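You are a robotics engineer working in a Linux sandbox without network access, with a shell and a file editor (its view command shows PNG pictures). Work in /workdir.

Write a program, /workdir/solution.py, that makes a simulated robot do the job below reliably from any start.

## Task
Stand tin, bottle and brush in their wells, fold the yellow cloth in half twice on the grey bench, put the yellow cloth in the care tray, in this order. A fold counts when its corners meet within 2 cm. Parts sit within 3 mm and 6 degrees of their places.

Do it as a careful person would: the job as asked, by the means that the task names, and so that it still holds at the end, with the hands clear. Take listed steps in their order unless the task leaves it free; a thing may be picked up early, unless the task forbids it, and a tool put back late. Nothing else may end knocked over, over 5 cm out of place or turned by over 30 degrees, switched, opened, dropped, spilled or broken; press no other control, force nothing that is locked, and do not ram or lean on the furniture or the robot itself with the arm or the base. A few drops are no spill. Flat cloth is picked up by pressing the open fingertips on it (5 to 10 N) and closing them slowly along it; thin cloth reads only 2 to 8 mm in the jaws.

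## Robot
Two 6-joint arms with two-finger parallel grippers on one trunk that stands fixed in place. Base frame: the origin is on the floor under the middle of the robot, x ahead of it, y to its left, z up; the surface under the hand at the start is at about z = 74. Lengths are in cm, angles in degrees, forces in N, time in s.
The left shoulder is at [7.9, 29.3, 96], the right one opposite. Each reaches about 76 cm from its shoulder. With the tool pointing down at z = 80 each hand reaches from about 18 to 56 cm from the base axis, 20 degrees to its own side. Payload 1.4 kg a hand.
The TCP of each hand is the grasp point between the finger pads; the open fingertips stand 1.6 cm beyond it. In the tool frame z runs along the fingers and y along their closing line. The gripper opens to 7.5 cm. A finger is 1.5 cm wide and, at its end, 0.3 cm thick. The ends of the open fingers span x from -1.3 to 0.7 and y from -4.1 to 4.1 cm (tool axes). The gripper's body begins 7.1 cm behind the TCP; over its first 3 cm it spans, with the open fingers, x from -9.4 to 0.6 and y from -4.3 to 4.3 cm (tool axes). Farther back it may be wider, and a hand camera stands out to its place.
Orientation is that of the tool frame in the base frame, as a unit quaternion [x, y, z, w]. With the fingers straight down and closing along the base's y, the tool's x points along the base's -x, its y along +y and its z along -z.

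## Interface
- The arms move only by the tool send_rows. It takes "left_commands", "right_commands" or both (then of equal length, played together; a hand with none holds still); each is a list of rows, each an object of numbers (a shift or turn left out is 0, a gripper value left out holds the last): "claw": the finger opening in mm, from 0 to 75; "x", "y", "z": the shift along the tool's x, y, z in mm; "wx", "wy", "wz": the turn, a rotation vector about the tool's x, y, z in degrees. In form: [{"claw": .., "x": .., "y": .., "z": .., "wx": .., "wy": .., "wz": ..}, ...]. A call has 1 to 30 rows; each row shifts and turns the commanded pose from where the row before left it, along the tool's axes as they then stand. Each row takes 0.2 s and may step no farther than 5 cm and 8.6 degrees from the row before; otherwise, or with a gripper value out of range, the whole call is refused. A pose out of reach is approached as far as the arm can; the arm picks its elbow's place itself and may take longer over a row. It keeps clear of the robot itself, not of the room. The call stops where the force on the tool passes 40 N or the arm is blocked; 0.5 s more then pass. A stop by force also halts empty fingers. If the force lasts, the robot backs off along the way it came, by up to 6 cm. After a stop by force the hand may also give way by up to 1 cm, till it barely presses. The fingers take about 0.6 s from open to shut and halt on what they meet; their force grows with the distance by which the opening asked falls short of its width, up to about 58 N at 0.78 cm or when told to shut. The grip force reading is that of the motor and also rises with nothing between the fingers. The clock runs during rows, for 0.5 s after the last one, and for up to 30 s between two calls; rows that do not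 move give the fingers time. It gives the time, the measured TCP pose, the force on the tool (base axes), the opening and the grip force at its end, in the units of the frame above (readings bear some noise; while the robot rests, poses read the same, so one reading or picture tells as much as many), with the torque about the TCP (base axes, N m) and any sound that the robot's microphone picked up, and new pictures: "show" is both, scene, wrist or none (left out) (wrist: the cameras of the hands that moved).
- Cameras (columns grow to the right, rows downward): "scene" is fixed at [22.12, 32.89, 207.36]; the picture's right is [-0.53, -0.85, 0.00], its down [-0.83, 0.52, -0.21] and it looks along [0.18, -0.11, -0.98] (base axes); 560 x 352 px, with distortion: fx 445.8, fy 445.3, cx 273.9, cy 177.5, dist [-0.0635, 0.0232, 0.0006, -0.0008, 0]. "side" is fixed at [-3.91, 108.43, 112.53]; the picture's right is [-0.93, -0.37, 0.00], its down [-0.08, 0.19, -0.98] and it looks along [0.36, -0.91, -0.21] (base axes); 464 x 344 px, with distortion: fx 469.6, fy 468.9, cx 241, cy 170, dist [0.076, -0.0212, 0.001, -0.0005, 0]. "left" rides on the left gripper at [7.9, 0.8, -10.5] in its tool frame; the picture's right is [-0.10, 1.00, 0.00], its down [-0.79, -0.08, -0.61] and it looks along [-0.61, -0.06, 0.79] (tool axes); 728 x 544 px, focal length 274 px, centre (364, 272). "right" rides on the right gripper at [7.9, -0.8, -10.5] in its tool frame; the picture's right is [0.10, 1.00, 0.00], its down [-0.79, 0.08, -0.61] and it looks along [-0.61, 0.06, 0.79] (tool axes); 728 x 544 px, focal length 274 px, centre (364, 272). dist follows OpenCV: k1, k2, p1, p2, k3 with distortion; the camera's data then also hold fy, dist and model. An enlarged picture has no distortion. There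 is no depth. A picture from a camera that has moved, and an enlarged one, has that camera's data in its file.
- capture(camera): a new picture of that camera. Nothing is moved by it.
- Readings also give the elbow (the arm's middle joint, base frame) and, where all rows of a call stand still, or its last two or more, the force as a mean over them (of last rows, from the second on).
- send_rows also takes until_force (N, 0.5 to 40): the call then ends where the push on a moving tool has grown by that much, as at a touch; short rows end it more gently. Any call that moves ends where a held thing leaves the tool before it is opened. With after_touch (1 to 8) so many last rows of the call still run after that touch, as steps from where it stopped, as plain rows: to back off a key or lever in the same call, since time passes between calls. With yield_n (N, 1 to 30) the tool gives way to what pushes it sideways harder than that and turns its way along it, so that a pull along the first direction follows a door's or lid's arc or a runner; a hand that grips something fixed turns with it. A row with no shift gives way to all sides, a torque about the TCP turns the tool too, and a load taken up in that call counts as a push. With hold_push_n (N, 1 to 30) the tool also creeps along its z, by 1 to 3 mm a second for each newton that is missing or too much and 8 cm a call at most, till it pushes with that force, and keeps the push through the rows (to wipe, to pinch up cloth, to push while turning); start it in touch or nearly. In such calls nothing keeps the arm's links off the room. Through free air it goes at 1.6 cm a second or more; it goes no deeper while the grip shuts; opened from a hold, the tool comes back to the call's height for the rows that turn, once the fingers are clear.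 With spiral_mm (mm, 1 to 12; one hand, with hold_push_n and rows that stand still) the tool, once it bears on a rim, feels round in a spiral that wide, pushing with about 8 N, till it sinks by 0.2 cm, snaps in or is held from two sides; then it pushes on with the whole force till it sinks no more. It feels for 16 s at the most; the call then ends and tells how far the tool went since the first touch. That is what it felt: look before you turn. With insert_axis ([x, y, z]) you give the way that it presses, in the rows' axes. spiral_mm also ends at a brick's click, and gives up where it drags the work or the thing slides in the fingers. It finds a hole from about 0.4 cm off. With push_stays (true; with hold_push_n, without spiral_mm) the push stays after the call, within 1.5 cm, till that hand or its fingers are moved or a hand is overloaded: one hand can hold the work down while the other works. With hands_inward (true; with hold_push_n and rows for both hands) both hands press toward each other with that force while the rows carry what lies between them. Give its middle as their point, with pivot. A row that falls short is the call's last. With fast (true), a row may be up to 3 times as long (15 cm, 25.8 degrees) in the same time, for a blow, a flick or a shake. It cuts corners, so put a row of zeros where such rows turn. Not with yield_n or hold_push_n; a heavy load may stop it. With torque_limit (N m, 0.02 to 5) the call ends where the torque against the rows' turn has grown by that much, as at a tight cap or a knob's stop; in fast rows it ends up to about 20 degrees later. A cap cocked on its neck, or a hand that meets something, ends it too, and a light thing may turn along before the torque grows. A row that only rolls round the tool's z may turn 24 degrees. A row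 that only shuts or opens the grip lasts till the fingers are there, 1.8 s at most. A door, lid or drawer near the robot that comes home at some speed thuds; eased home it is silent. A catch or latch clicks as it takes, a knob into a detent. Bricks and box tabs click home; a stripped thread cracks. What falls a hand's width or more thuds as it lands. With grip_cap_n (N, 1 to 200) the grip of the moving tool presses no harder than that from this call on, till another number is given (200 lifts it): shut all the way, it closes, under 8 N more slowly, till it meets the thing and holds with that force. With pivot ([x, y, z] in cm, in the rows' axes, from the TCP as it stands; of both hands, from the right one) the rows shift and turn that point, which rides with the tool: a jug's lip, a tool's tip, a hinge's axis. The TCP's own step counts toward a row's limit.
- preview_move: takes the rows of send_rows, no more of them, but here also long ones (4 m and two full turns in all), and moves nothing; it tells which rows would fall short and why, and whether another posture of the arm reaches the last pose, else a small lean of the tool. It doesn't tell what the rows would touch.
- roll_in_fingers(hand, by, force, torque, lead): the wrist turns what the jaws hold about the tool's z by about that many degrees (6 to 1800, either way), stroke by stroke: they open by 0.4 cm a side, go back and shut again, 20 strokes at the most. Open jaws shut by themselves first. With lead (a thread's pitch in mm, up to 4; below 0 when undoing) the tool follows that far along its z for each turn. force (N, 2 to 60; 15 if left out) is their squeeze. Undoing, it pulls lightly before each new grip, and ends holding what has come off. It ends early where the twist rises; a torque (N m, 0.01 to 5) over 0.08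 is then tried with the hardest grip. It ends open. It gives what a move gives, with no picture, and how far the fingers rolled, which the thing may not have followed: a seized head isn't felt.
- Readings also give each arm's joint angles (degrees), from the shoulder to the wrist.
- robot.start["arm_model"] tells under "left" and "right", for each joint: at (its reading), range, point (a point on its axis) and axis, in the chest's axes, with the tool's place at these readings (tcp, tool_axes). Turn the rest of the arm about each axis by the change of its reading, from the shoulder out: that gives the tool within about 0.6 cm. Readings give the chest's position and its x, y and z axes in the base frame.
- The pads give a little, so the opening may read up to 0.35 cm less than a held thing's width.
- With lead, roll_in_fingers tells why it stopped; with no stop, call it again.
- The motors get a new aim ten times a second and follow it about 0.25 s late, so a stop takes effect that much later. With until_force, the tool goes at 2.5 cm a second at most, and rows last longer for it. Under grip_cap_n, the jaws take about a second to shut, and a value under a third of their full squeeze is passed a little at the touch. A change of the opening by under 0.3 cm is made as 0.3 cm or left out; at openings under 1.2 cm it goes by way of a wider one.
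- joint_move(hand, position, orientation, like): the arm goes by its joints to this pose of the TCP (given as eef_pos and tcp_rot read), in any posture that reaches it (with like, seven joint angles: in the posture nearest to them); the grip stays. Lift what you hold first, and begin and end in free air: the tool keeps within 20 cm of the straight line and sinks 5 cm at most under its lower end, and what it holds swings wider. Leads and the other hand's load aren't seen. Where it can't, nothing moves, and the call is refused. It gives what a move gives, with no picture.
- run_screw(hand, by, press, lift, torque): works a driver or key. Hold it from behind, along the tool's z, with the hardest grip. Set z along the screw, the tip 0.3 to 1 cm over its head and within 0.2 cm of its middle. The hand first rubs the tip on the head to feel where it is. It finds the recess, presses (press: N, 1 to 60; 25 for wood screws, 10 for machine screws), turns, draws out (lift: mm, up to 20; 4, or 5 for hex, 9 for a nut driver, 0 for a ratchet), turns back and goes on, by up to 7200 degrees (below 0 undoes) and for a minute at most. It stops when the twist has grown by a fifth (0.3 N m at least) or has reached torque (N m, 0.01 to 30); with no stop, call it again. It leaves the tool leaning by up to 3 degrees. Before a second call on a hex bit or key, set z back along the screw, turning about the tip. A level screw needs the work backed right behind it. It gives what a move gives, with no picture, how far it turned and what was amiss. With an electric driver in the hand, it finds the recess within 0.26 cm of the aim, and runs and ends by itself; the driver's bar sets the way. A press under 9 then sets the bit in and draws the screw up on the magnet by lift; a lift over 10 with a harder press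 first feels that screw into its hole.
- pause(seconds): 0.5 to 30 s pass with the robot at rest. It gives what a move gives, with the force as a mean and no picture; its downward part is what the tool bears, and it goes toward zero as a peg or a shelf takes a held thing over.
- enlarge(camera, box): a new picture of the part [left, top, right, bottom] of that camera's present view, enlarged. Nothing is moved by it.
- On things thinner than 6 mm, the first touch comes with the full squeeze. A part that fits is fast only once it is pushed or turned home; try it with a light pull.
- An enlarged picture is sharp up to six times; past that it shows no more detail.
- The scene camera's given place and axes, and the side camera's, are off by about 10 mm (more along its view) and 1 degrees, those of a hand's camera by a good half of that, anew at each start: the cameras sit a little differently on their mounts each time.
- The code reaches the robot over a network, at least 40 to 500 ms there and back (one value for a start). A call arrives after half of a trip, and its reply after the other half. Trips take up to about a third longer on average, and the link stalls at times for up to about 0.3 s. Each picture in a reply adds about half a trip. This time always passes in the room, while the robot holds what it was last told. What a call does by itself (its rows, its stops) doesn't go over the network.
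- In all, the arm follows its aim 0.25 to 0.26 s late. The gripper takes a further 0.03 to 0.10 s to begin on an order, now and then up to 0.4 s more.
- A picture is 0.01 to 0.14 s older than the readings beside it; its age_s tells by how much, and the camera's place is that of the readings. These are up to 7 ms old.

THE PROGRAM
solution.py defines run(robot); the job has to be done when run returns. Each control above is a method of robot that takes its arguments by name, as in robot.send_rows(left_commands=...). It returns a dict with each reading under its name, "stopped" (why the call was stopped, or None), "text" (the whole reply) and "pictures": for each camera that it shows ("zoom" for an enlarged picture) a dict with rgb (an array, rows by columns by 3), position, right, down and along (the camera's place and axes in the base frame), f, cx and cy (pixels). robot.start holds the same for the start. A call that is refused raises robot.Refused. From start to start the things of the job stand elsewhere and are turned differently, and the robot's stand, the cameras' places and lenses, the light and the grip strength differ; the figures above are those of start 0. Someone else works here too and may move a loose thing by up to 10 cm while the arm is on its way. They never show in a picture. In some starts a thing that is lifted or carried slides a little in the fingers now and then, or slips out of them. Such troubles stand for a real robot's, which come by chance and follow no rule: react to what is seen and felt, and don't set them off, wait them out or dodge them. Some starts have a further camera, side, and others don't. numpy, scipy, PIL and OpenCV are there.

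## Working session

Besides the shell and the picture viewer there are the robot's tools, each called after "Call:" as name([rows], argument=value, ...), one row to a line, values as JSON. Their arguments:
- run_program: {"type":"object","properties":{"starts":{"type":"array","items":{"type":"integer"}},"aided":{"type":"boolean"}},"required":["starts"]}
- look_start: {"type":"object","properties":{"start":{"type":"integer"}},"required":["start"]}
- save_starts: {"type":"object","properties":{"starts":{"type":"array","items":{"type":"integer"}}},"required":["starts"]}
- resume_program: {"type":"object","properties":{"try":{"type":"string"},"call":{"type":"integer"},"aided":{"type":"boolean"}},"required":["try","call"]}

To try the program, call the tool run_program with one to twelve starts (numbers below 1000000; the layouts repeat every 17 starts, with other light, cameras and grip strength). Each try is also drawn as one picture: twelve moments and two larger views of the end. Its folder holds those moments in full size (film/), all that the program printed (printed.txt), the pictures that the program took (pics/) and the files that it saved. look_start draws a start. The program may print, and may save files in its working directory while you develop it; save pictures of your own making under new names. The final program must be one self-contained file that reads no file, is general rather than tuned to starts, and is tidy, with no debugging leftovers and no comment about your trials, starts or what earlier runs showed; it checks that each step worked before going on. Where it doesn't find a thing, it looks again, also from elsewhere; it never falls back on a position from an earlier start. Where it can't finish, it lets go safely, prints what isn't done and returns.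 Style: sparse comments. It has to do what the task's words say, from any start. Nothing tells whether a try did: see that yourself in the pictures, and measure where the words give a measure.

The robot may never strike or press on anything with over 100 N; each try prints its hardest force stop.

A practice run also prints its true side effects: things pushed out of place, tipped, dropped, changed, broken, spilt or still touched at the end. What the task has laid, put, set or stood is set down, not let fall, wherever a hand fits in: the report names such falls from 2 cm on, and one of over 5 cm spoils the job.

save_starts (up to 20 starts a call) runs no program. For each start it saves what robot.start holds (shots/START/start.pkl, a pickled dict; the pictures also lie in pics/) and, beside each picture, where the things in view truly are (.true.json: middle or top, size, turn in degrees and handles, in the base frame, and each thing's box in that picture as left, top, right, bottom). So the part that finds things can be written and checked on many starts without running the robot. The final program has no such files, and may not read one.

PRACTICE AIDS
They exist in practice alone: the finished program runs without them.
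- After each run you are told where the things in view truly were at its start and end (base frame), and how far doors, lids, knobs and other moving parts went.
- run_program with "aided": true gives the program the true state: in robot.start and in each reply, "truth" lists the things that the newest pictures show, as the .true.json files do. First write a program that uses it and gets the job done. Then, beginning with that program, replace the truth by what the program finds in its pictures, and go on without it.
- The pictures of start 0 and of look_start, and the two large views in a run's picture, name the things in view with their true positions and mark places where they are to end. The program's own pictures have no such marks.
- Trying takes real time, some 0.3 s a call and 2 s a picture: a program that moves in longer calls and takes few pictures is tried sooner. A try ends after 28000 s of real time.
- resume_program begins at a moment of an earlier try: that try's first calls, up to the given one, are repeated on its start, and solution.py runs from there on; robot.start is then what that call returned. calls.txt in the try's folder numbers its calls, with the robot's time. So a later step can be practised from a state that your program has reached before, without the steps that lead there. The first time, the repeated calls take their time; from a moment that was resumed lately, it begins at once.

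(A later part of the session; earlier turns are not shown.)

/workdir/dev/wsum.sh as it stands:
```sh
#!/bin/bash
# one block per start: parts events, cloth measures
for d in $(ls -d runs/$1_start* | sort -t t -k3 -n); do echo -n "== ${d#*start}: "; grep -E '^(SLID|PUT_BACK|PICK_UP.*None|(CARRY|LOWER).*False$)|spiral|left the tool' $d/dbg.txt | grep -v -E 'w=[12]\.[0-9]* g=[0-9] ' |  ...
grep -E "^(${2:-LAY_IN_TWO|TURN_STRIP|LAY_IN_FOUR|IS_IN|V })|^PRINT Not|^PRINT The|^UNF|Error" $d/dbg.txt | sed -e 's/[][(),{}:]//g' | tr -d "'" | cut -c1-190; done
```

```bash
cd /workdir && dev/wsum.sh 045
```

```text
== 51: LOWER_INTO_WELL tin False|SLID tin [ 0.52 -0. -0.05]|PUT_BACK tin|SLIP#111|CARRY tin False|spiral|SLID brush [ 0.78 -0.09 0.28]|SLID brush [ 0.43 -0.12 -0.49]|
LAY_IN_TWO True -0.0 -0.6 0.2 1.3 0.5 0.5
TURN_STRIP_OVER 0.8 0.1 free 0.5 -0.4 -0.1
LAY_IN_FOUR hT -0.7 -1.5 -0.1 hB -1.1 0.1 -0.1 fT 0.5 -0.4 -0.1 max 1.7 dir -89
IS_IN_TRAY np.True_ hT -0.3 -1.6 -0.2 hB -0.4 -0.2 0.1 fT 0.3 -0.5 -0.2 max 1.6 at -7.2 12.8 0.8
== 52: 
LAY_IN_TWO True 0.5 -0.2 0.2 0.8 0.5 0.4
TURN_STRIP_OVER -0.4 -0.7 free 0.5 1.8 0.0
LAY_IN_FOUR hT 1.2 -1.7 0.0 hB 0.4 -0.7 0.0 fT 0.8 1.6 0.0 max 3.3 dir -96
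IS_IN_TRAY np.True_ hT 2.1 -1.8 0.0 hB 1.2 -1.3 0.0 fT 0.6 1.7 0.0 max 3.8 at -4.5 14.3 0.7
== 53: SLIP#124|CARRY brush False|
LAY_IN_TWO True 0.2 -0.4 0.2 0.9 0.6 0.6
TURN_STRIP_OVER -1.5 -1.2 free 0.0 1.7 0.0
LAY_IN_FOUR hT 1.0 -2.1 0.0 hB 0.5 -0.6 0.0 fT 0.3 1.6 0.0 max 3.8 dir -88
IS_IN_TRAY np.True_ hT 1.8 -2.9 0.0 hB 1.2 -1.4 0.0 fT 0.4 1.6 0.0 max 4.7 at -6.0 14.0 0.7
== 54: 
LAY_IN_TWO True 1.1 -0.6 0.2 1.0 0.2 0.2
TURN_STRIP_OVER 2.3 -0.8 free 0.3 -0.6 -0.5
LAY_IN_FOUR hT 0.5 -1.5 0.0 hB -0.1 -0.6 0.1 fT 0.2 -0.7 -0.1 max 1.6 dir -91
IS_IN_TRAY np.True_ hT 2.1 -3.4 -0.2 hB 1.3 -1.1 0.1 fT 0.2 -0.9 -0.3 max 4.0 at -5.9 15.1 0.9
== 57: 
LAY_IN_TWO True -0.6 -0.8 0.3 1.3 0.1 0.6
TURN_STRIP_OVER 0.9 -0.2 free 0.4 -0.8 0.1
LAY_IN_FOUR hT 0.8 -2.9 -0.1 hB 0.2 -1.1 0.0 fT 0.4 -0.9 -0.1 max 3.0 dir -92
IS_IN_TRAY np.True_ hT 1.6 -2.5 -0.2 hB 0.8 -1.0 0.2 fT 0.4 -0.8 0.0 max 3.0 at -7.7 14.3 0.3
== 60: SLIP#233|
LAY_IN_TWO True -0.4 -0.5 0.3 1.1 0.4 0.6
TURN_STRIP_OVER -0.3 -1.4 free 0.1 1.7 0.0
LAY_IN_FOUR hT 1.0 -1.3 0.0 hB 0.8 0.2 0.2 fT 0.3 1.6 0.0 max 3.0 dir -92
IS_IN_TRAY np.True_ hT 1.6 -1.1 0.0 hB 1.2 -0.1 0.2 fT -0.1 1.5 0.0 max 3.1 at -7.4 13.8 0.8
== 61: SLIP#114|CARRY brush False|
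LAY_IN_TWO True -1.1 -0.8 0.1 0.6 0.6 0.6
TURN_STRIP_OVER 1.5 -0.5 free 0.2 -0.5 -0.4
LAY_IN_FOUR hT 0.3 -2.2 0.0 hB -0.2 -0.4 0.2 fT 0.2 -0.5 -0.1 max 2.2 dir -92
IS_IN_TRAY np.True_ hT 2.5 -3.8 -0.3 hB 1.5 -1.4 -0.1 fT 0.3 -0.6 -0.3 max 4.6 at -7.4 14.0 0.8
== 63: PICK_UP tin None w 7.50|
LAY_IN_TWO True -0.9 -1.0 0.1 1.4 0.0 0.2
TURN_STRIP_OVER 2.9 -1.2 free 0.1 -0.4 -0.1
LAY_IN_FOUR hT -0.2 -1.6 -0.2 hB -0.7 0.2 0.0 fT 0.1 -0.4 0.0 max 1.9 dir -93
IS_IN_TRAY np.True_ hT -0.2 -2.2 -0.2 hB -0.5 0.1 0.1 fT -0.3 -0.4 -0.2 max 2.3 at -5.2 13.8 0.8
== 64: 
LAY_IN_TWO True 0.9 -0.3 0.2 0.3 0.7 0.8
TURN_STRIP_OVER 1.4 0.3 free 0.4 -0.6 -0.4
LAY_IN_FOUR hT 0.5 -3.0 -0.1 hB 0.0 -1.2 -0.1 fT 0.4 -0.7 -0.1 max 3.0 dir -91
IS_IN_TRAY np.True_ hT 1.9 -3.8 -0.2 hB 1.0 -1.6 -0.2 fT 0.5 -0.8 -0.2 max 4.3 at -6.2 13.8 0.8
== 65: SLIP#251|
LAY_IN_TWO True -0.1 -0.6 0.3 1.1 0.3 0.7
TURN_STRIP_OVER 0.3 -0.4 free 0.4 -0.5 -0.1
LAY_IN_FOUR hT 0.3 -2.0 -0.2 hB -0.0 -0.3 0.1 fT 0.4 -0.6 -0.1 max 2.0 dir -89
IS_IN_TRAY np.True_ hT 3.2 -4.7 -0.2 hB 2.0 -2.4 -0.2 fT 0.4 -0.5 -0.1 max 5.7 at -7.0 13.6 0.8
== 66: PICK_UP tin None w 7.49|SLIP#115|CARRY brush False|SLIP#313|
LAY_IN_TWO True 0.4 -0.6 0.2 0.8 0.5 0.6
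TURN_STRIP_OVER 0.6 -0.8 free 0.5 -0.5 -0.2
LAY_IN_FOUR hT -0.4 -2.4 -0.2 hB -0.5 -0.6 -0.1 fT 0.5 -0.6 -0.2 max 2.4 dir -88
IS_IN_TRAY np.True_ hT 0.7 -2.8 -0.1 hB 0.5 -1.2 0.0 fT 0.1 -0.6 -0.2 max 2.9 at -5.8 14.2 0.8
== 67: 
LAY_IN_TWO True 0.5 -0.4 0.2 1.3 0.5 0.7
TURN_STRIP_OVER 0.3 -1.0 free 0.2 0.1 -0.2
LAY_IN_FOUR hT 0.7 -1.5 -0.2 hB 0.2 0.2 0.1 fT 0.2 -0.0 -0.2 max 1.8 dir -89
IS_IN_TRAY np.True_ hT 1.3 -1.8 -0.2 hB 1.1 -0.5 0.1 fT 0.1 -0.0 -0.2 max 2.2 at -5.9 14.2 0.8
```

```bash
cd /workdir && dev/wsum.sh 045 'TAKE_EDGE|LAY_IN_FOUR|IS_IN' | grep -v '^==' | cut -c1-130 | head -60; grep -n -A60 'LAY_IN_FOUR' runs/045_start57/dbg.txt | cut -c1-200 | tail -48
```

```text
TAKE_EDGE True 0.62 from tip -1.6 -5.0 2.4 -2.4 -3.1 0.6
LAY_IN_FOUR hT -0.7 -1.5 -0.1 hB -1.1 0.1 -0.1 fT 0.5 -0.4 -0.1 max 1.7 dir -89
TAKE_EDGE True 0.33 hT 0.3 -1.7 -0.1 hB -0.6 -0.2 0.2 fT 0.6 -0.3 -0.1 max 1.8
IS_IN_TRAY np.True_ hT -0.3 -1.6 -0.2 hB -0.4 -0.2 0.1 fT 0.3 -0.5 -0.2 max 1.6 at -7.2 12.8 0.8
TAKE_EDGE True 0.41 from tip -2.9 -3.6 1.5 -2.6 -2.4 -0.5
LAY_IN_FOUR hT 1.2 -1.7 0.0 hB 0.4 -0.7 0.0 fT 0.8 1.6 0.0 max 3.3 dir -96
TAKE_EDGE True 0.37 hT 2.0 -1.7 0.1 hB 1.0 -1.0 0.0 fT 0.7 1.7 0.0 max 3.6
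IS_IN_TRAY np.True_ hT 2.1 -1.8 0.0 hB 1.2 -1.3 0.0 fT 0.6 1.7 0.0 max 3.8 at -4.5 14.3 0.7
TAKE_EDGE True 0.51 from tip -2.3 -3.9 1.7 -2.0 -2.5 0.7
LAY_IN_FOUR hT 1.0 -2.1 0.0 hB 0.5 -0.6 0.0 fT 0.3 1.6 0.0 max 3.8 dir -88
TAKE_EDGE True 0.32 hT 1.8 -2.7 0.0 hB 1.0 -1.3 0.0 fT 0.3 1.5 0.0 max 4.4
IS_IN_TRAY np.True_ hT 1.8 -2.9 0.0 hB 1.2 -1.4 0.0 fT 0.4 1.6 0.0 max 4.7 at -6.0 14.0 0.7
TAKE_EDGE True 0.42 from tip -2.7 -3.3 1.0 -2.9 -2.4 -0.4
LAY_IN_FOUR hT 0.5 -1.5 0.0 hB -0.1 -0.6 0.1 fT 0.2 -0.7 -0.1 max 1.6 dir -91
TAKE_EDGE True 0.87 hT 1.6 -2.4 -0.2 hB 0.7 -0.7 0.0 fT 0.3 -0.7 -0.2 max 2.9
IS_IN_TRAY np.True_ hT 2.1 -3.4 -0.2 hB 1.3 -1.1 0.1 fT 0.2 -0.9 -0.3 max 4.0 at -5.9 15.1 0.9
TAKE_EDGE True 0.44 from tip -2.8 -5.1 1.3 -2.3 -3.3 0.8
LAY_IN_FOUR hT 0.8 -2.9 -0.1 hB 0.2 -1.1 0.0 fT 0.4 -0.9 -0.1 max 3.0 dir -92
TAKE_EDGE True 0.29 hT 1.6 -2.5 -0.2 hB 0.8 -1.0 0.1 fT 0.4 -0.8 -0.1 max 2.9
IS_IN_TRAY np.True_ hT 1.6 -2.5 -0.2 hB 0.8 -1.0 0.2 fT 0.4 -0.8 0.0 max 3.0 at -7.7 14.3 0.3
TAKE_EDGE True 0.41 from tip -2.6 -4.3 1.6 -2.2 -2.6 0.7
LAY_IN_FOUR hT 1.0 -1.3 0.0 hB 0.8 0.2 0.2 fT 0.3 1.6 0.0 max 3.0 dir -92
TAKE_EDGE True 0.32 hT 1.5 -1.2 0.0 hB 1.0 0.1 0.2 fT 0.2 1.6 0.0 max 3.1
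IS_IN_TRAY np.True_ hT 1.6 -1.1 0.0 hB 1.2 -0.1 0.2 fT -0.1 1.5 0.0 max 3.1 at -7.4 13.8 0.8
TAKE_EDGE True 0.42 from tip -2.9 -5.2 1.1 -2.6 -2.5 -0.1
LAY_IN_FOUR hT 0.3 -2.2 0.0 hB -0.2 -0.4 0.2 fT 0.2 -0.5 -0.1 max 2.2 dir -92
TAKE_EDGE True 0.35 hT 2.3 -2.9 -0.2 hB 1.2 -0.9 0.0 fT 0.3 -0.5 -0.2 max 3.7
IS_IN_TRAY np.True_ hT 2.5 -3.8 -0.3 hB 1.5 -1.4 -0.1 fT 0.3 -0.6 -0.3 max 4.6 at -7.4 14.0 0.8
TAKE_EDGE True 0.36 from tip -0.1 -5.0 3.6 0.6 -4.0 2.1
LAY_IN_FOUR hT -0.2 -1.6 -0.2 hB -0.7 0.2 0.0 fT 0.1 -0.4 0.0 max 1.9 dir -93
TAKE_EDGE True 0.33 hT 0.0 -2.1 -0.2 hB -0.5 0.1 0.1 fT 0.2 -0.4 -0.1 max 2.3
IS_IN_TRAY np.True_ hT -0.2 -2.2 -0.2 hB -0.5 0.1 0.1 fT -0.3 -0.4 -0.2 max 2.3 at -5.2 13.8 0.8
TAKE_EDGE True 0.45 from tip -3.3 -3.4 1.4 -3.2 -1.8 -0.3
LAY_IN_FOUR hT 0.5 -3.0 -0.1 hB 0.0 -1.2 -0.1 fT 0.4 -0.7 -0.1 max 3.0 dir -91
TAKE_EDGE True 0.34 hT 1.8 -3.2 -0.2 hB 1.0 -1.3 -0.2 fT 0.5 -0.7 -0.2 max 3.7
IS_IN_TRAY np.True_ hT 1.9 -3.8 -0.2 hB 1.0 -1.6 -0.2 fT 0.5 -0.8 -0.2 max 4.3 at -6.2 13.8 0.8
TAKE_EDGE True 0.45 from tip -1.6 -4.9 2.7 -1.7 -3.4 1.3
LAY_IN_FOUR hT 0.3 -2.0 -0.2 hB -0.0 -0.3 0.1 fT 0.4 -0.6 -0.1 max 2.0 dir -89
TAKE_EDGE True 0.32 hT 2.6 -3.3 -0.2 hB 1.4 -1.5 -0.2 fT 0.5 -0.5 -0.2 max 4.2
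IS_IN_TRAY np.True_ hT 3.2 -4.7 -0.2 hB 2.0 -2.4 -0.2 fT 0.4 -0.5 -0.1 max 5.7 at -7.0 13.6 0.8
TAKE_EDGE True 0.43 from tip -1.7 -5.7 2.2 -2.4 -3.5 0.8
LAY_IN_FOUR hT -0.4 -2.4 -0.2 hB -0.5 -0.6 -0.1 fT 0.5 -0.6 -0.2 max 2.4 dir -88
TAKE_EDGE True 1.06 hT 0.5 -2.5 -0.2 hB 0.2 -0.9 -0.1 fT 0.5 -0.6 -0.2 max 2.6
IS_IN_TRAY np.True_ hT 0.7 -2.8 -0.1 hB 0.5 -1.2 0.0 fT 0.1 -0.6 -0.2 max 2.9 at -5.8 14.2 0.8
TAKE_EDGE True 0.48 from tip -2.7 -4.4 1.9 -2.7 -3.0 0.3
LAY_IN_FOUR hT 0.7 -1.5 -0.2 hB 0.2 0.2 0.1 fT 0.2 -0.0 -0.2 max 1.8 dir -89
TAKE_EDGE True 0.31 hT 1.3 -1.5 -0.2 hB 0.8 -0.0 0.1 fT 0.2 0.1 -0.2 max 2.0
IS_IN_TRAY np.True_ hT 1.3 -1.8 -0.2 hB 1.1 -0.5 0.1 fT 0.1 -0.0 -0.2 max 2.2 at -5.9 14.2 0.8
330:LAY_IN_FOUR (('hT', [0.8, -2.9, -0.1], 'hB', [0.2, -1.1, 0.0], 'fT', [0.4, -0.9, -0.1], 'max 3.0'), 'dir -92')
331-  #270 send_rows t=373.2 real=1.8 {'left_commands': 7} l p=[39.7, 16.29, 89.7] F=[-3.3, 1.1, -0.9] T=[-0.02, -0.02, -0.04] w=0.00 g=43 
332-  #271 capture t=373.2 real=1.2 {'camera': 'left'} 
333-SEE_SHEET [14.7, 15.7]
334-  #272 joint_move t=375.2 real=1.8 {'hand': 'left'} l p=[17.44, 53.1, 96.54] F=[2.0, 1.8, 0.9] T=[0.02, 0.02, 0.02] w=0.00 g=44 
335-  #273 send_rows t=376.3 real=0.9 {'left_commands': 2} l p=[17.39, 53.09, 96.51] F=[1.6, 2.2, 0.8] T=[0.0, -0.01, 0.04] w=0.00 g=44 
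336-  #274 joint_move t=378.1 real=1.6 {'hand': 'right'} r p=[30.42, 6.66, 89.99] F=[-3.6, -4.0, -0.9] T=[0.0, -0.05, 0.0] w=3.80 g=0 
337-  #275 send_rows t=379.1 real=0.9 {'right_commands': 2} r p=[30.68, 6.26, 90.03] F=[-2.0, -4.5, -1.2] T=[0.05, -0.03, 0.03] w=3.80 g=0 
338-  #276 send_rows t=380.8 real=1.9 {'right_commands': 4} r p=[30.7, 6.35, 90.34] F=[-4.4, -5.1, -1.5] T=[0.06, -0.03, 0.01] w=0.00 g=45 
339-  #277 capture t=380.8 real=1.6 {'camera': 'right'} 
340-SEE_SHEET [15.3, 16.0]
341-  #278 send_rows t=383.5 real=2.1 {'right_commands': 9} r p=[41.98, 9.6, 79.42] F=[-4.4, -3.2, 0.1] T=[-0.03, 0.0, -0.03] w=4.12 g=0 
342-  #279 send_rows t=384.9 real=1.1 {'right_commands': 3} r p=[42.19, 10.08, 79.41] F=[-6.3, -4.5, 0.1] T=[0.02, -0.03, -0.01] w=4.12 g=0 
343-  #280 send_rows t=386.1 real=1.4 {'right_commands': 3} r p=[42.05, 9.98, 79.46] F=[2.9, 2.3, -0.4] T=[0.03, -0.02, 0.03] w=4.12 g=0 
344-  #281 capture t=386.1 real=1.3 {'camera': 'right'} 
345-CLOTH_CORNER []
346-  #282 send_rows t=387.8 real=1.4 {'right_commands': 4} r p=[41.88, 10.46, 77.06] F=[-4.4, -4.9, 0.5] T=[-0.03, 0.0, 0.03] w=4.12 g=0 
347-  #283 send_rows t=389.1 real=1.8 {'right_commands': 3} r p=[42.03, 10.79, 77.4] F=[-2.0, -2.7, -0.7] T=[0.01, 0.06, 0.03] w=4.12 g=0 
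348-  #284 send_rows t=390.8 real=3.8 {'right_commands': 5} r p=[42.1, 10.76, 76.6] F=[-0.3, 0.3, 1.5] T=[-0.01, 0.03, 0.02] w=4.12 g=0 
349-  #285 send_rows t=392.0 real=2.2 {'right_commands': 3} r p=[42.08, 10.73, 76.35] F=[-0.2, -0.9, 3.7] T=[-0.11, 0.07, 0.03] w=4.12 g=0 
350-  #286 send_rows t=393.3 real=1.1 {'right_commands': 3} r p=[42.08, 10.72, 76.34] F=[2.9, 1.7, 7.0] T=[-0.16, 0.08, 0.03] w=4.12 g=0 
351-  #287 send_rows t=394.5 real=1.2 {'right_commands': 3} r p=[42.08, 10.72, 76.33] F=[2.9, 1.3, 6.9] T=[-0.21, 0.05, 0.01] w=4.12 g=0 
352-  #288 send_rows t=395.8 real=1.2 {'right_commands': 3} r p=[42.08, 10.71, 76.32] F=[3.1, 3.1, 8.3] T=[-0.27, 0.08, 0.08] w=4.12 g=0 
353-  #289 send_rows t=397.4 real=6.2 {'right_commands': 5} r p=[42.1, 10.73, 76.1] F=[-4.2, -7.6, 5.8] T=[-0.05, -0.02, 0.06] w=2.12 g=1 
354-  #290 send_rows t=398.7 real=5.8 {'right_commands': 3} r p=[42.21, 11.14, 75.99] F=[-4.9, -7.5, 7.0] T=[-0.01, 0.01, 0.03] w=1.26 g=6 
355-  #291 send_rows t=400.2 real=7.0 {'right_commands': 4, 'grip_cap_n': 200} r p=[43.02, 13.84, 76.11] F=[2.0, 0.2, 6.8] T=[0.05, -0.06, 0.04] w=0.82 g=58 
356-  #292 send_rows t=402.1 real=11.7 {'right_commands': 9} r p=[42.37, 12.47, 77.75] F=[-1.5, -1.5, 0.3] T=[0.05, 0.01, 0.03] w=0.29 g=60 
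357-  #293 enlarge t=402.1 real=1.9 {'camera': 'right', 'box': [224, 90, 504, 300]} 
358-TAKE_EDGE (True, 0.29, ('hT', [1.6, -2.5, -0.2], 'hB', [0.8, -1.0, 0.1], 'fT', [0.4, -0.8, -0.1], 'max 2.9'))
359-  #294 send_rows t=403.6 real=7.8 {'right_commands': 3} r p=[40.79, 9.38, 77.03] F=[4.6, 5.3, -1.8] T=[-0.04, 0.04, 0.02] w=0.29 g=60 
360-  #295 send_rows t=410.3 real=34.3 {'right_commands': 30} r p=[52.87, -12.72, 78.05] F=[3.9, 3.4, 8.7] T=[-0.02, 0.05, -0.05] w=0.29 g=60 
361-  #296 send_rows t=411.2 real=2.6 {'right_commands': 1} r p=[52.87, -12.72, 78.05] F=[4.2, 3.1, 9.8] T=[-0.01, 0.06, -0.03] w=0.29 g=60 
362-  #297 send_rows t=412.4 real=4.2 {'right_commands': 3} r p=[52.86, -12.73, 77.97] F=[-3.5, 1.7, 10.0] T=[0.08, 0.02, 0.0] w=0.29 g=60 
363-  #298 send_rows t=413.7 real=4.1 {'right_commands': 3} r p=[52.85, -12.69, 77.97] F=[-3.3, 1.3, 10.4] T=[0.07, -0.04, 0.04] w=0.29 g=60 
364-  #299 send_rows t=415.6 real=7.3 {'right_commands': 4} r p=[52.74, -13.23, 76.75] F=[2.9, 2.5, 7.9] T=[-0.09, 0.01, -0.01] w=3.93 g=0 
365-  #300 send_rows t=418.8 real=8.2 {'right_commands': 13} r p=[51.59, -15.41, 85.89] F=[1.1, -0.4, -2.0] T=[0.01, -0.01, -0.04] w=3.97 g=0 
366-  #301 joint_move t=419.9 real=0.8 {'hand': 'right'} r p=[42.37, -5.36, 88.87] F=[3.0, 4.0, 1.4] T=[-0.02, -0.12, 0.06] w=3.97 g=0 
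367-  #302 send_rows t=421.0 real=0.7 {'right_commands': 2} r p=[42.94, -7.06, 88.82] F=[4.3, 2.8, 0.5] T=[0.03, -0.01, -0.01] w=3.97 g=0 
368-  #303 send_rows t=422.8 real=1.5 {'right_commands': 4} r p=[42.71, -7.2, 88.86] F=[4.0, 2.8, -0.8] T=[0.06, 0.01, 0.05] w=0.00 g=46 
369-  #304 capture t=422.8 real=1.5 {'camera': 'right'} 
370-IS_IN_TRAY (np.True_, ('hT', [1.6, -2.5, -0.2], 'hB', [0.8, -1.0, 0.2], 'fT', [0.4, -0.8, 0.0], 'max 3.0'), 'at', [-7.7, 14.3, 0.3])
371-PRINT All steps are done.
372-  #305 joint_move t=425.2 real=1.4 {'hand': 'right'} r p=[29.41, -41.87, 95.95] F=[1.3, -0.3, 0.4] T=[0.01, 0.05, -0.06] w=0.00 g=46 
373-  #306 send_rows t=426.2 real=0.6 {'right_commands': 2} r p=[29.74, -42.13, 95.92] F=[1.6, -0.7, 0.3] T=[0.01, 0.05, 0.0] w=0.00 g=46 
374-  #307 enlarge t=426.2 real=0.8 {'camera': 'scene', 'box': [135, 201, 298, 303]} 
375-END ([('tin', [-0.3, 0.0, 0.0], 0), ('bottle', [-0.1, 0.1, 0.0], 0), ('brush', [-0.1, 0.1, 0.0], 0, 0)], 'tray', [4.4, -16.4]) ('hT', [1.6, -2.5, -0.2], 'hB', [0.8, -1.0, 0.2], 'fT', [0.4, -0.8, 0
```

View /workdir/runs/045_start57/film.png

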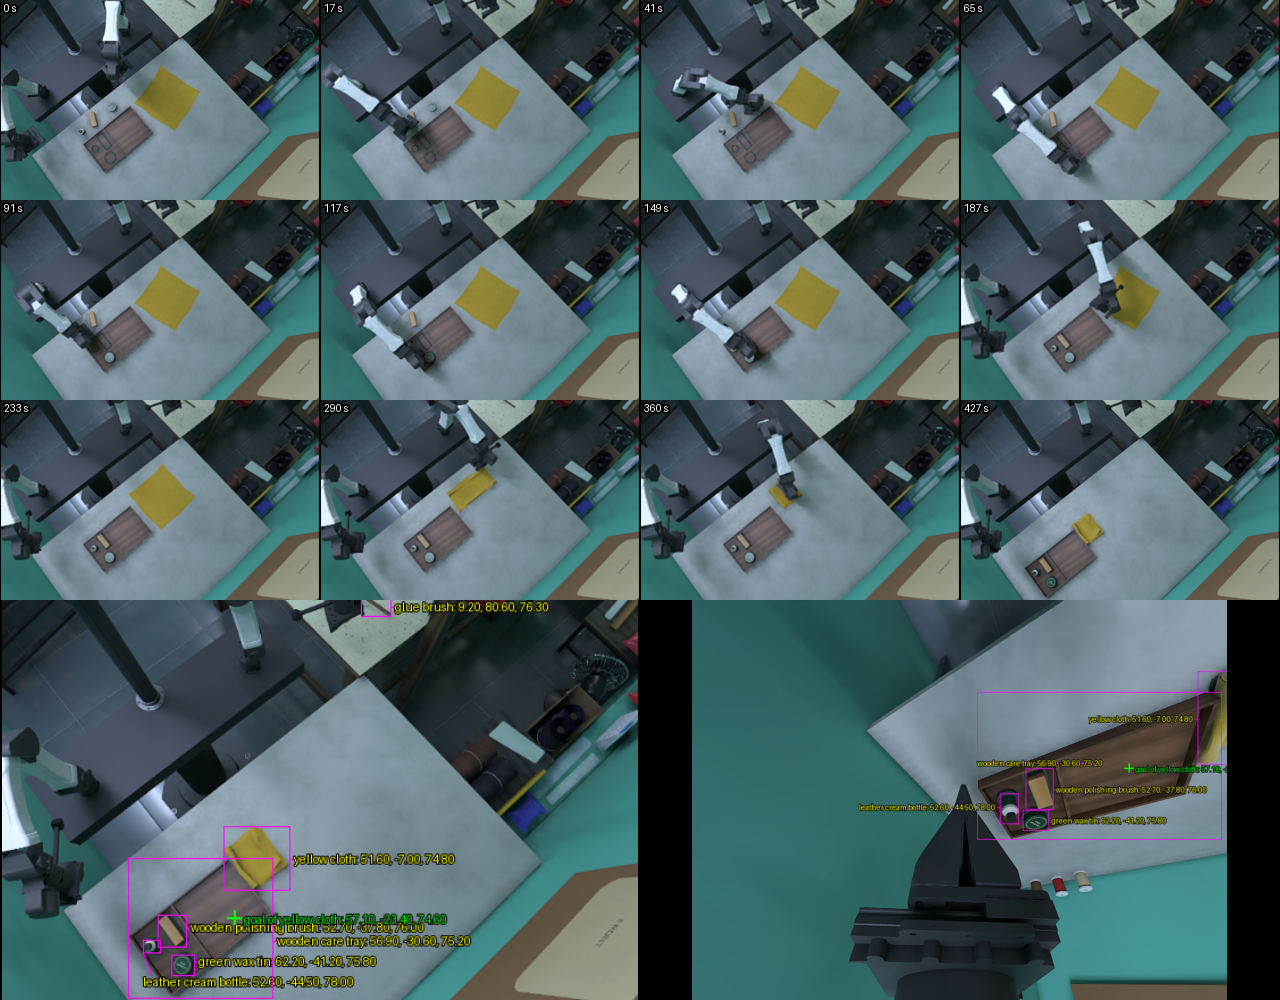

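```bash
cd /workdir && ls runs/045_start57 && sed -n 286,297p runs/045_start57/calls.txt | cut -c1-600; grep -B8 -A3 'TAKE_EDGE' runs/045_start67/dbg.txt | tail -12 | cut -c1-170;  grep -B8 -A3 'TAKE_EDGE' runs/042_start0/dbg.txt | tail -12 | cut -c1-170
```

```text
calls.txt
dbg.txt
film
film.png
pics
printed.txt
shots.pkl
solution.py
286 393.3 s send_rows
287 394.5 s send_rows
288 395.8 s send_rows
289 397.4 s send_rows
290 398.7 s send_rows
291 400.2 s send_rows
292 402.1 s send_rows
293 402.3 s enlarge
294 403.6 s send_rows
295 410.3 s send_rows
296 411.2 s send_rows
297 412.4 s send_rows
  #283 send_rows t=465.8 real=2.7 {'right_commands': 3} r p=[44.0, 1.8, 75.99] F=[2.9, -0.5, 7.1] T=[-0.19, 0.0, 0.06] w=4.11 g=0 
  #284 send_rows t=467.3 real=3.2 {'right_commands': 3} r p=[44.01, 1.78, 75.99] F=[1.3, 0.0, 6.9] T=[-0.19, 0.0, 0.03] w=4.11 g=0 
  #285 send_rows t=468.8 real=3.4 {'right_commands': 3} r p=[43.98, 1.81, 75.99] F=[3.3, 0.8, 9.6] T=[-0.21, -0.07, 0.03] w=4.11 g=0 
  #286 send_rows t=471.2 real=6.3 {'right_commands': 5} r p=[43.97, 1.89, 75.79] F=[-5.3, -5.9, 7.0] T=[-0.04, -0.08, 0.04] w=2.38 g=0 
  #287 send_rows t=473.2 real=5.2 {'right_commands': 3} r p=[44.42, 3.21, 75.63] F=[-3.2, -4.6, 7.3] T=[0.03, -0.07, 0.02] w=1.19 g=6 
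  #288 send_rows t=475.4 real=6.3 {'right_commands': 4, 'grip_cap_n': 200} r p=[45.16, 4.21, 75.99] F=[1.9, 0.0, 6.8] T=[0.04, -0.01, 0.01] w=0.31 g=57 
  #289 send_rows t=478.1 real=7.5 {'right_commands': 9} r p=[45.62, 4.39, 79.72] F=[0.4, 0.5, 0.9] T=[0.05, -0.01, 0.02] w=0.31 g=58 
  #290 enlarge t=478.1 real=1.9 {'camera': 'right', 'box': [224, 90, 504, 300]} 
TAKE_EDGE (True, 0.31, ('hT', [1.3, -1.5, -0.2], 'hB', [0.8, -0.0, 0.1], 'fT', [0.2, 0.1, -0.2], 'max 2.0'))
  #291 send_rows t=480.1 real=5.1 {'right_commands': 2} r p=[44.64, 3.02, 79.7] F=[1.3, 0.8, -1.4] T=[-0.02, 0.03, -0.03] w=0.31 g=58 
  #292 send_rows t=487.1 real=20.9 {'right_commands': 30} r p=[58.0, -25.68, 79.92] F=[-5.9, 0.8, -0.1] T=[-0.01, 0.01, -0.07] w=0.31 g=58 
  #293 send_rows t=489.4 real=6.4 {'right_commands': 6} r p=[57.62, -27.99, 77.47] F=[-3.0, 1.6, 0.9] T=[0.0, 0.04, -0.07] w=0.31 g=58 
  #185 send_rows t=245.7 real=2.8 {'right_commands': 3} r p=[40.58, 7.71, 76.32] F=[0.0, -0.4, 6.3] T=[-0.17, -0.05, -0.02] w=4.10 g=0 
  #186 send_rows t=246.8 real=2.8 {'right_commands': 3} r p=[40.57, 7.67, 76.32] F=[0.9, 0.6, 6.5] T=[-0.15, -0.06, -0.02] w=4.10 g=0 
  #187 send_rows t=248.0 real=2.2 {'right_commands': 3} r p=[40.53, 7.64, 76.3] F=[1.4, 1.5, 8.0] T=[-0.2, -0.11, 0.0] w=4.10 g=0 
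  #188 send_rows t=249.6 real=3.7 {'right_commands': 5} r p=[40.63, 7.83, 76.13] F=[-5.9, -6.7, 7.2] T=[-0.05, -0.06, 0.0] w=2.30 g=0 
  #189 send_rows t=250.9 real=3.8 {'right_commands': 3} r p=[40.52, 8.39, 73.43] F=[1.6, 0.1, -0.1] T=[-0.01, 0.02, 0.03] w=1.25 g=0 
  #190 send_rows t=252.4 real=5.4 {'right_commands': 4, 'grip_cap_n': 200} r p=[41.83, 9.73, 73.84] F=[-0.3, -0.8, 4.1] T=[0.1, -0.01, 0.01] w=0.36 g=58 
  #191 send_rows t=253.6 real=4.8 {'right_commands': 7} r p=[42.03, 9.72, 76.52] F=[0.6, 0.3, 2.2] T=[0.11, -0.09, -0.05] w=0.38 g=58 
  #192 enlarge t=253.6 real=1.1 {'camera': 'right', 'box': [224, 90, 504, 300]} 
TAKE_EDGE (True, 0.38, ('hT', [1.4, 0.7, 0.5], 'hB', [1.1, 2.4, 0.5], 'fT', [6.3, 2.0, 0.0], 'max 6.6'))
  #193 send_rows t=255.1 real=5.0 {'right_commands': 4} r p=[41.43, 8.35, 79.98] F=[2.7, 3.0, 0.6] T=[0.0, -0.03, -0.06] w=0.36 g=58 
  #194 send_rows t=261.3 real=26.0 {'right_commands': 28} r p=[46.72, -13.38, 78.31] F=[1.6, 3.7, 7.9] T=[0.01, -0.07, -0.03] w=0.34 g=58 
  #195 send_rows t=262.5 real=3.9 {'right_commands': 3} r p=[46.83, -13.4, 78.28] F=[-6.1, 3.0, 6.3] T=[0.14, -0.13, -0.03] w=0.34 g=58 
```

```bash
cd /workdir && ls runs/045_start65/pics | grep -v json | tail -32 | tr '\n' ' '; echo; ls runs/045_start52/pics | grep -v json | tail -32 | tr '\n' ' '; cat dev/tile.py dev/pick.py; grep -h 'left the tool' runs/045_start6[056]/dbg.txt | cut -c1-250
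```

```text
147_left.png 150_left.png 153_left.png 157_left.png 161_left.png 163_left.png 167_zoom.png 173_left.png 174_right.png 189_zoom.png 195_left.png 196_right.png 198_left.png 199_right.png 206_zoom.png 213_left.png 217_left.png 219_left.png 227_left.png 242_zoom.png 249_zoom.png 252_left.png 254_left.png 256_left.png 263_zoom.png 264_zoom.png 266_left.png 272_right.png 275_right.png 291_zoom.png 300_right.png 304_zoom.png 
176_left.png 179_left.png 182_left.png 185_left.png 190_left.png 192_left.png 195_zoom.png 202_left.png 203_right.png 217_zoom.png 223_left.png 224_right.png 227_left.png 228_right.png 235_zoom.png 241_left.png 245_left.png 248_left.png 255_left.png 271_zoom.png 278_zoom.png 280_left.png 283_left.png 285_left.png 290_zoom.png 291_zoom.png 293_left.png 300_right.png 303_right.png 319_zoom.png 331_right.png 334_zoom.png import sys,glob,cv2,numpy as np
# tile.py cols width files...
c,W=int(sys.argv[1]),int(sys.argv[2]); ims=[]
for g in sys.argv[3:]:
    im=cv2.imread(g); H=int(W*im.shape[0]/im.shape[1]) if not ims else ims[0].shape[0]
    im=cv2.resize(im,(W,H),interpolation=cv2.INTER_AREA); cv2.putText(im,g.split('/')[1].split('start')[-1]+':'+g.split('/')[-1][:-4],(3,14),0,0.5,(255,0,255),1); ims.append(im)
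ims+=[ims[0]*0]*(-len(ims)%c)
cv2.imwrite('t.png',np.vstack([np.hstack(ims[i:i+c]) for i in range(0,len(ims),c)]))
import sys,glob,subprocess,re,cv2,numpy as np
# usage: pick.py run starts camera indexes cols width [crop l,t,r,b]
run,starts,cam,idx,cols,w=sys.argv[1:7]; crop=[int(v) for v in sys.argv[7].split(',')] if len(sys.argv)>7 else None
ims=[]
for s in starts.split(','):
    f=sorted(glob.glob(f'runs/{run}_start{s}/pics/*_{cam}.png'))
    for i in idx.split(','):
        try: g=f[int(i)]
        except IndexError: g=f[-1]
        im=cv2.imread(g)
        if crop: im=im[crop[1]:crop[3],crop[0]:crop[2]]
        W=int(w); H=int(W*im.shape[0]/im.shape[1]) if not ims else ims[0].shape[0]
        im=cv2.resize(im,(W,H),interpolation=cv2.INTER_AREA if W<im.shape[1] else cv2.INTER_CUBIC)
        cv2.putText(im,s+':'+g.split('/')[-1][:-4],(3,14),0,0.5,(255,0,255),1); ims.append(im)
c=int(cols); ims+=[ims[0]*0]*(-len(ims)%c)
cv2.imwrite('t.png',np.vstack([np.hstack(ims[i:i+c]) for i in range(0,len(ims),c)]))
  #233 send_rows t=297.5 real=8.9 {'left_commands': 5} l p=[34.15, 22.13, 75.71] F=[-0.3, -0.7, 2.0] T=[0.04, -0.05, -0.05] w=3.19 g=0 stopped in row 5 (left hand): the held thing left the tool; the commanded pose is now the measured one
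  #251 send_rows t=344.6 real=7.2 {'right_commands': 3} r p=[39.21, 8.4, 76.28] F=[0.3, -1.0, 3.0] T=[0.03, -0.03, 0.02] w=1.08 g=37 stopped in row 3 (right hand): the held thing left the tool; the commanded pose is now the measured one
  #115 send_rows t=143.7 real=1.9 {'right_commands': 6} r p=[35.53, -26.76, 80.77] F=[1.0, 0.3, -0.6] T=[0.01, 0.0, 0.07] w=0.94 g=0 stopped in row 6 (right hand): the held thing left the tool; the commanded pose is now the measured one
  #313 send_rows t=417.6 real=10.2 {'right_commands': 3} r p=[40.1, 6.66, 75.91] F=[0.0, -0.6, 3.4] T=[0.02, -0.07, -0.02] w=1.06 g=44 stopped in row 3 (right hand): the held thing left the tool; the commanded pose is now the measured one
```

```bash
cd /workdir && python3 dev/tile.py 3 520 runs/045_start65/pics/{206_zoom,249_zoom,263_zoom,264_zoom,275_right,291_zoom}.png runs/045_start52/pics/{235_zoom,278_zoom,285_left,290_zoom,291_zoom,303_right}.png
```

```text
(no output)
```

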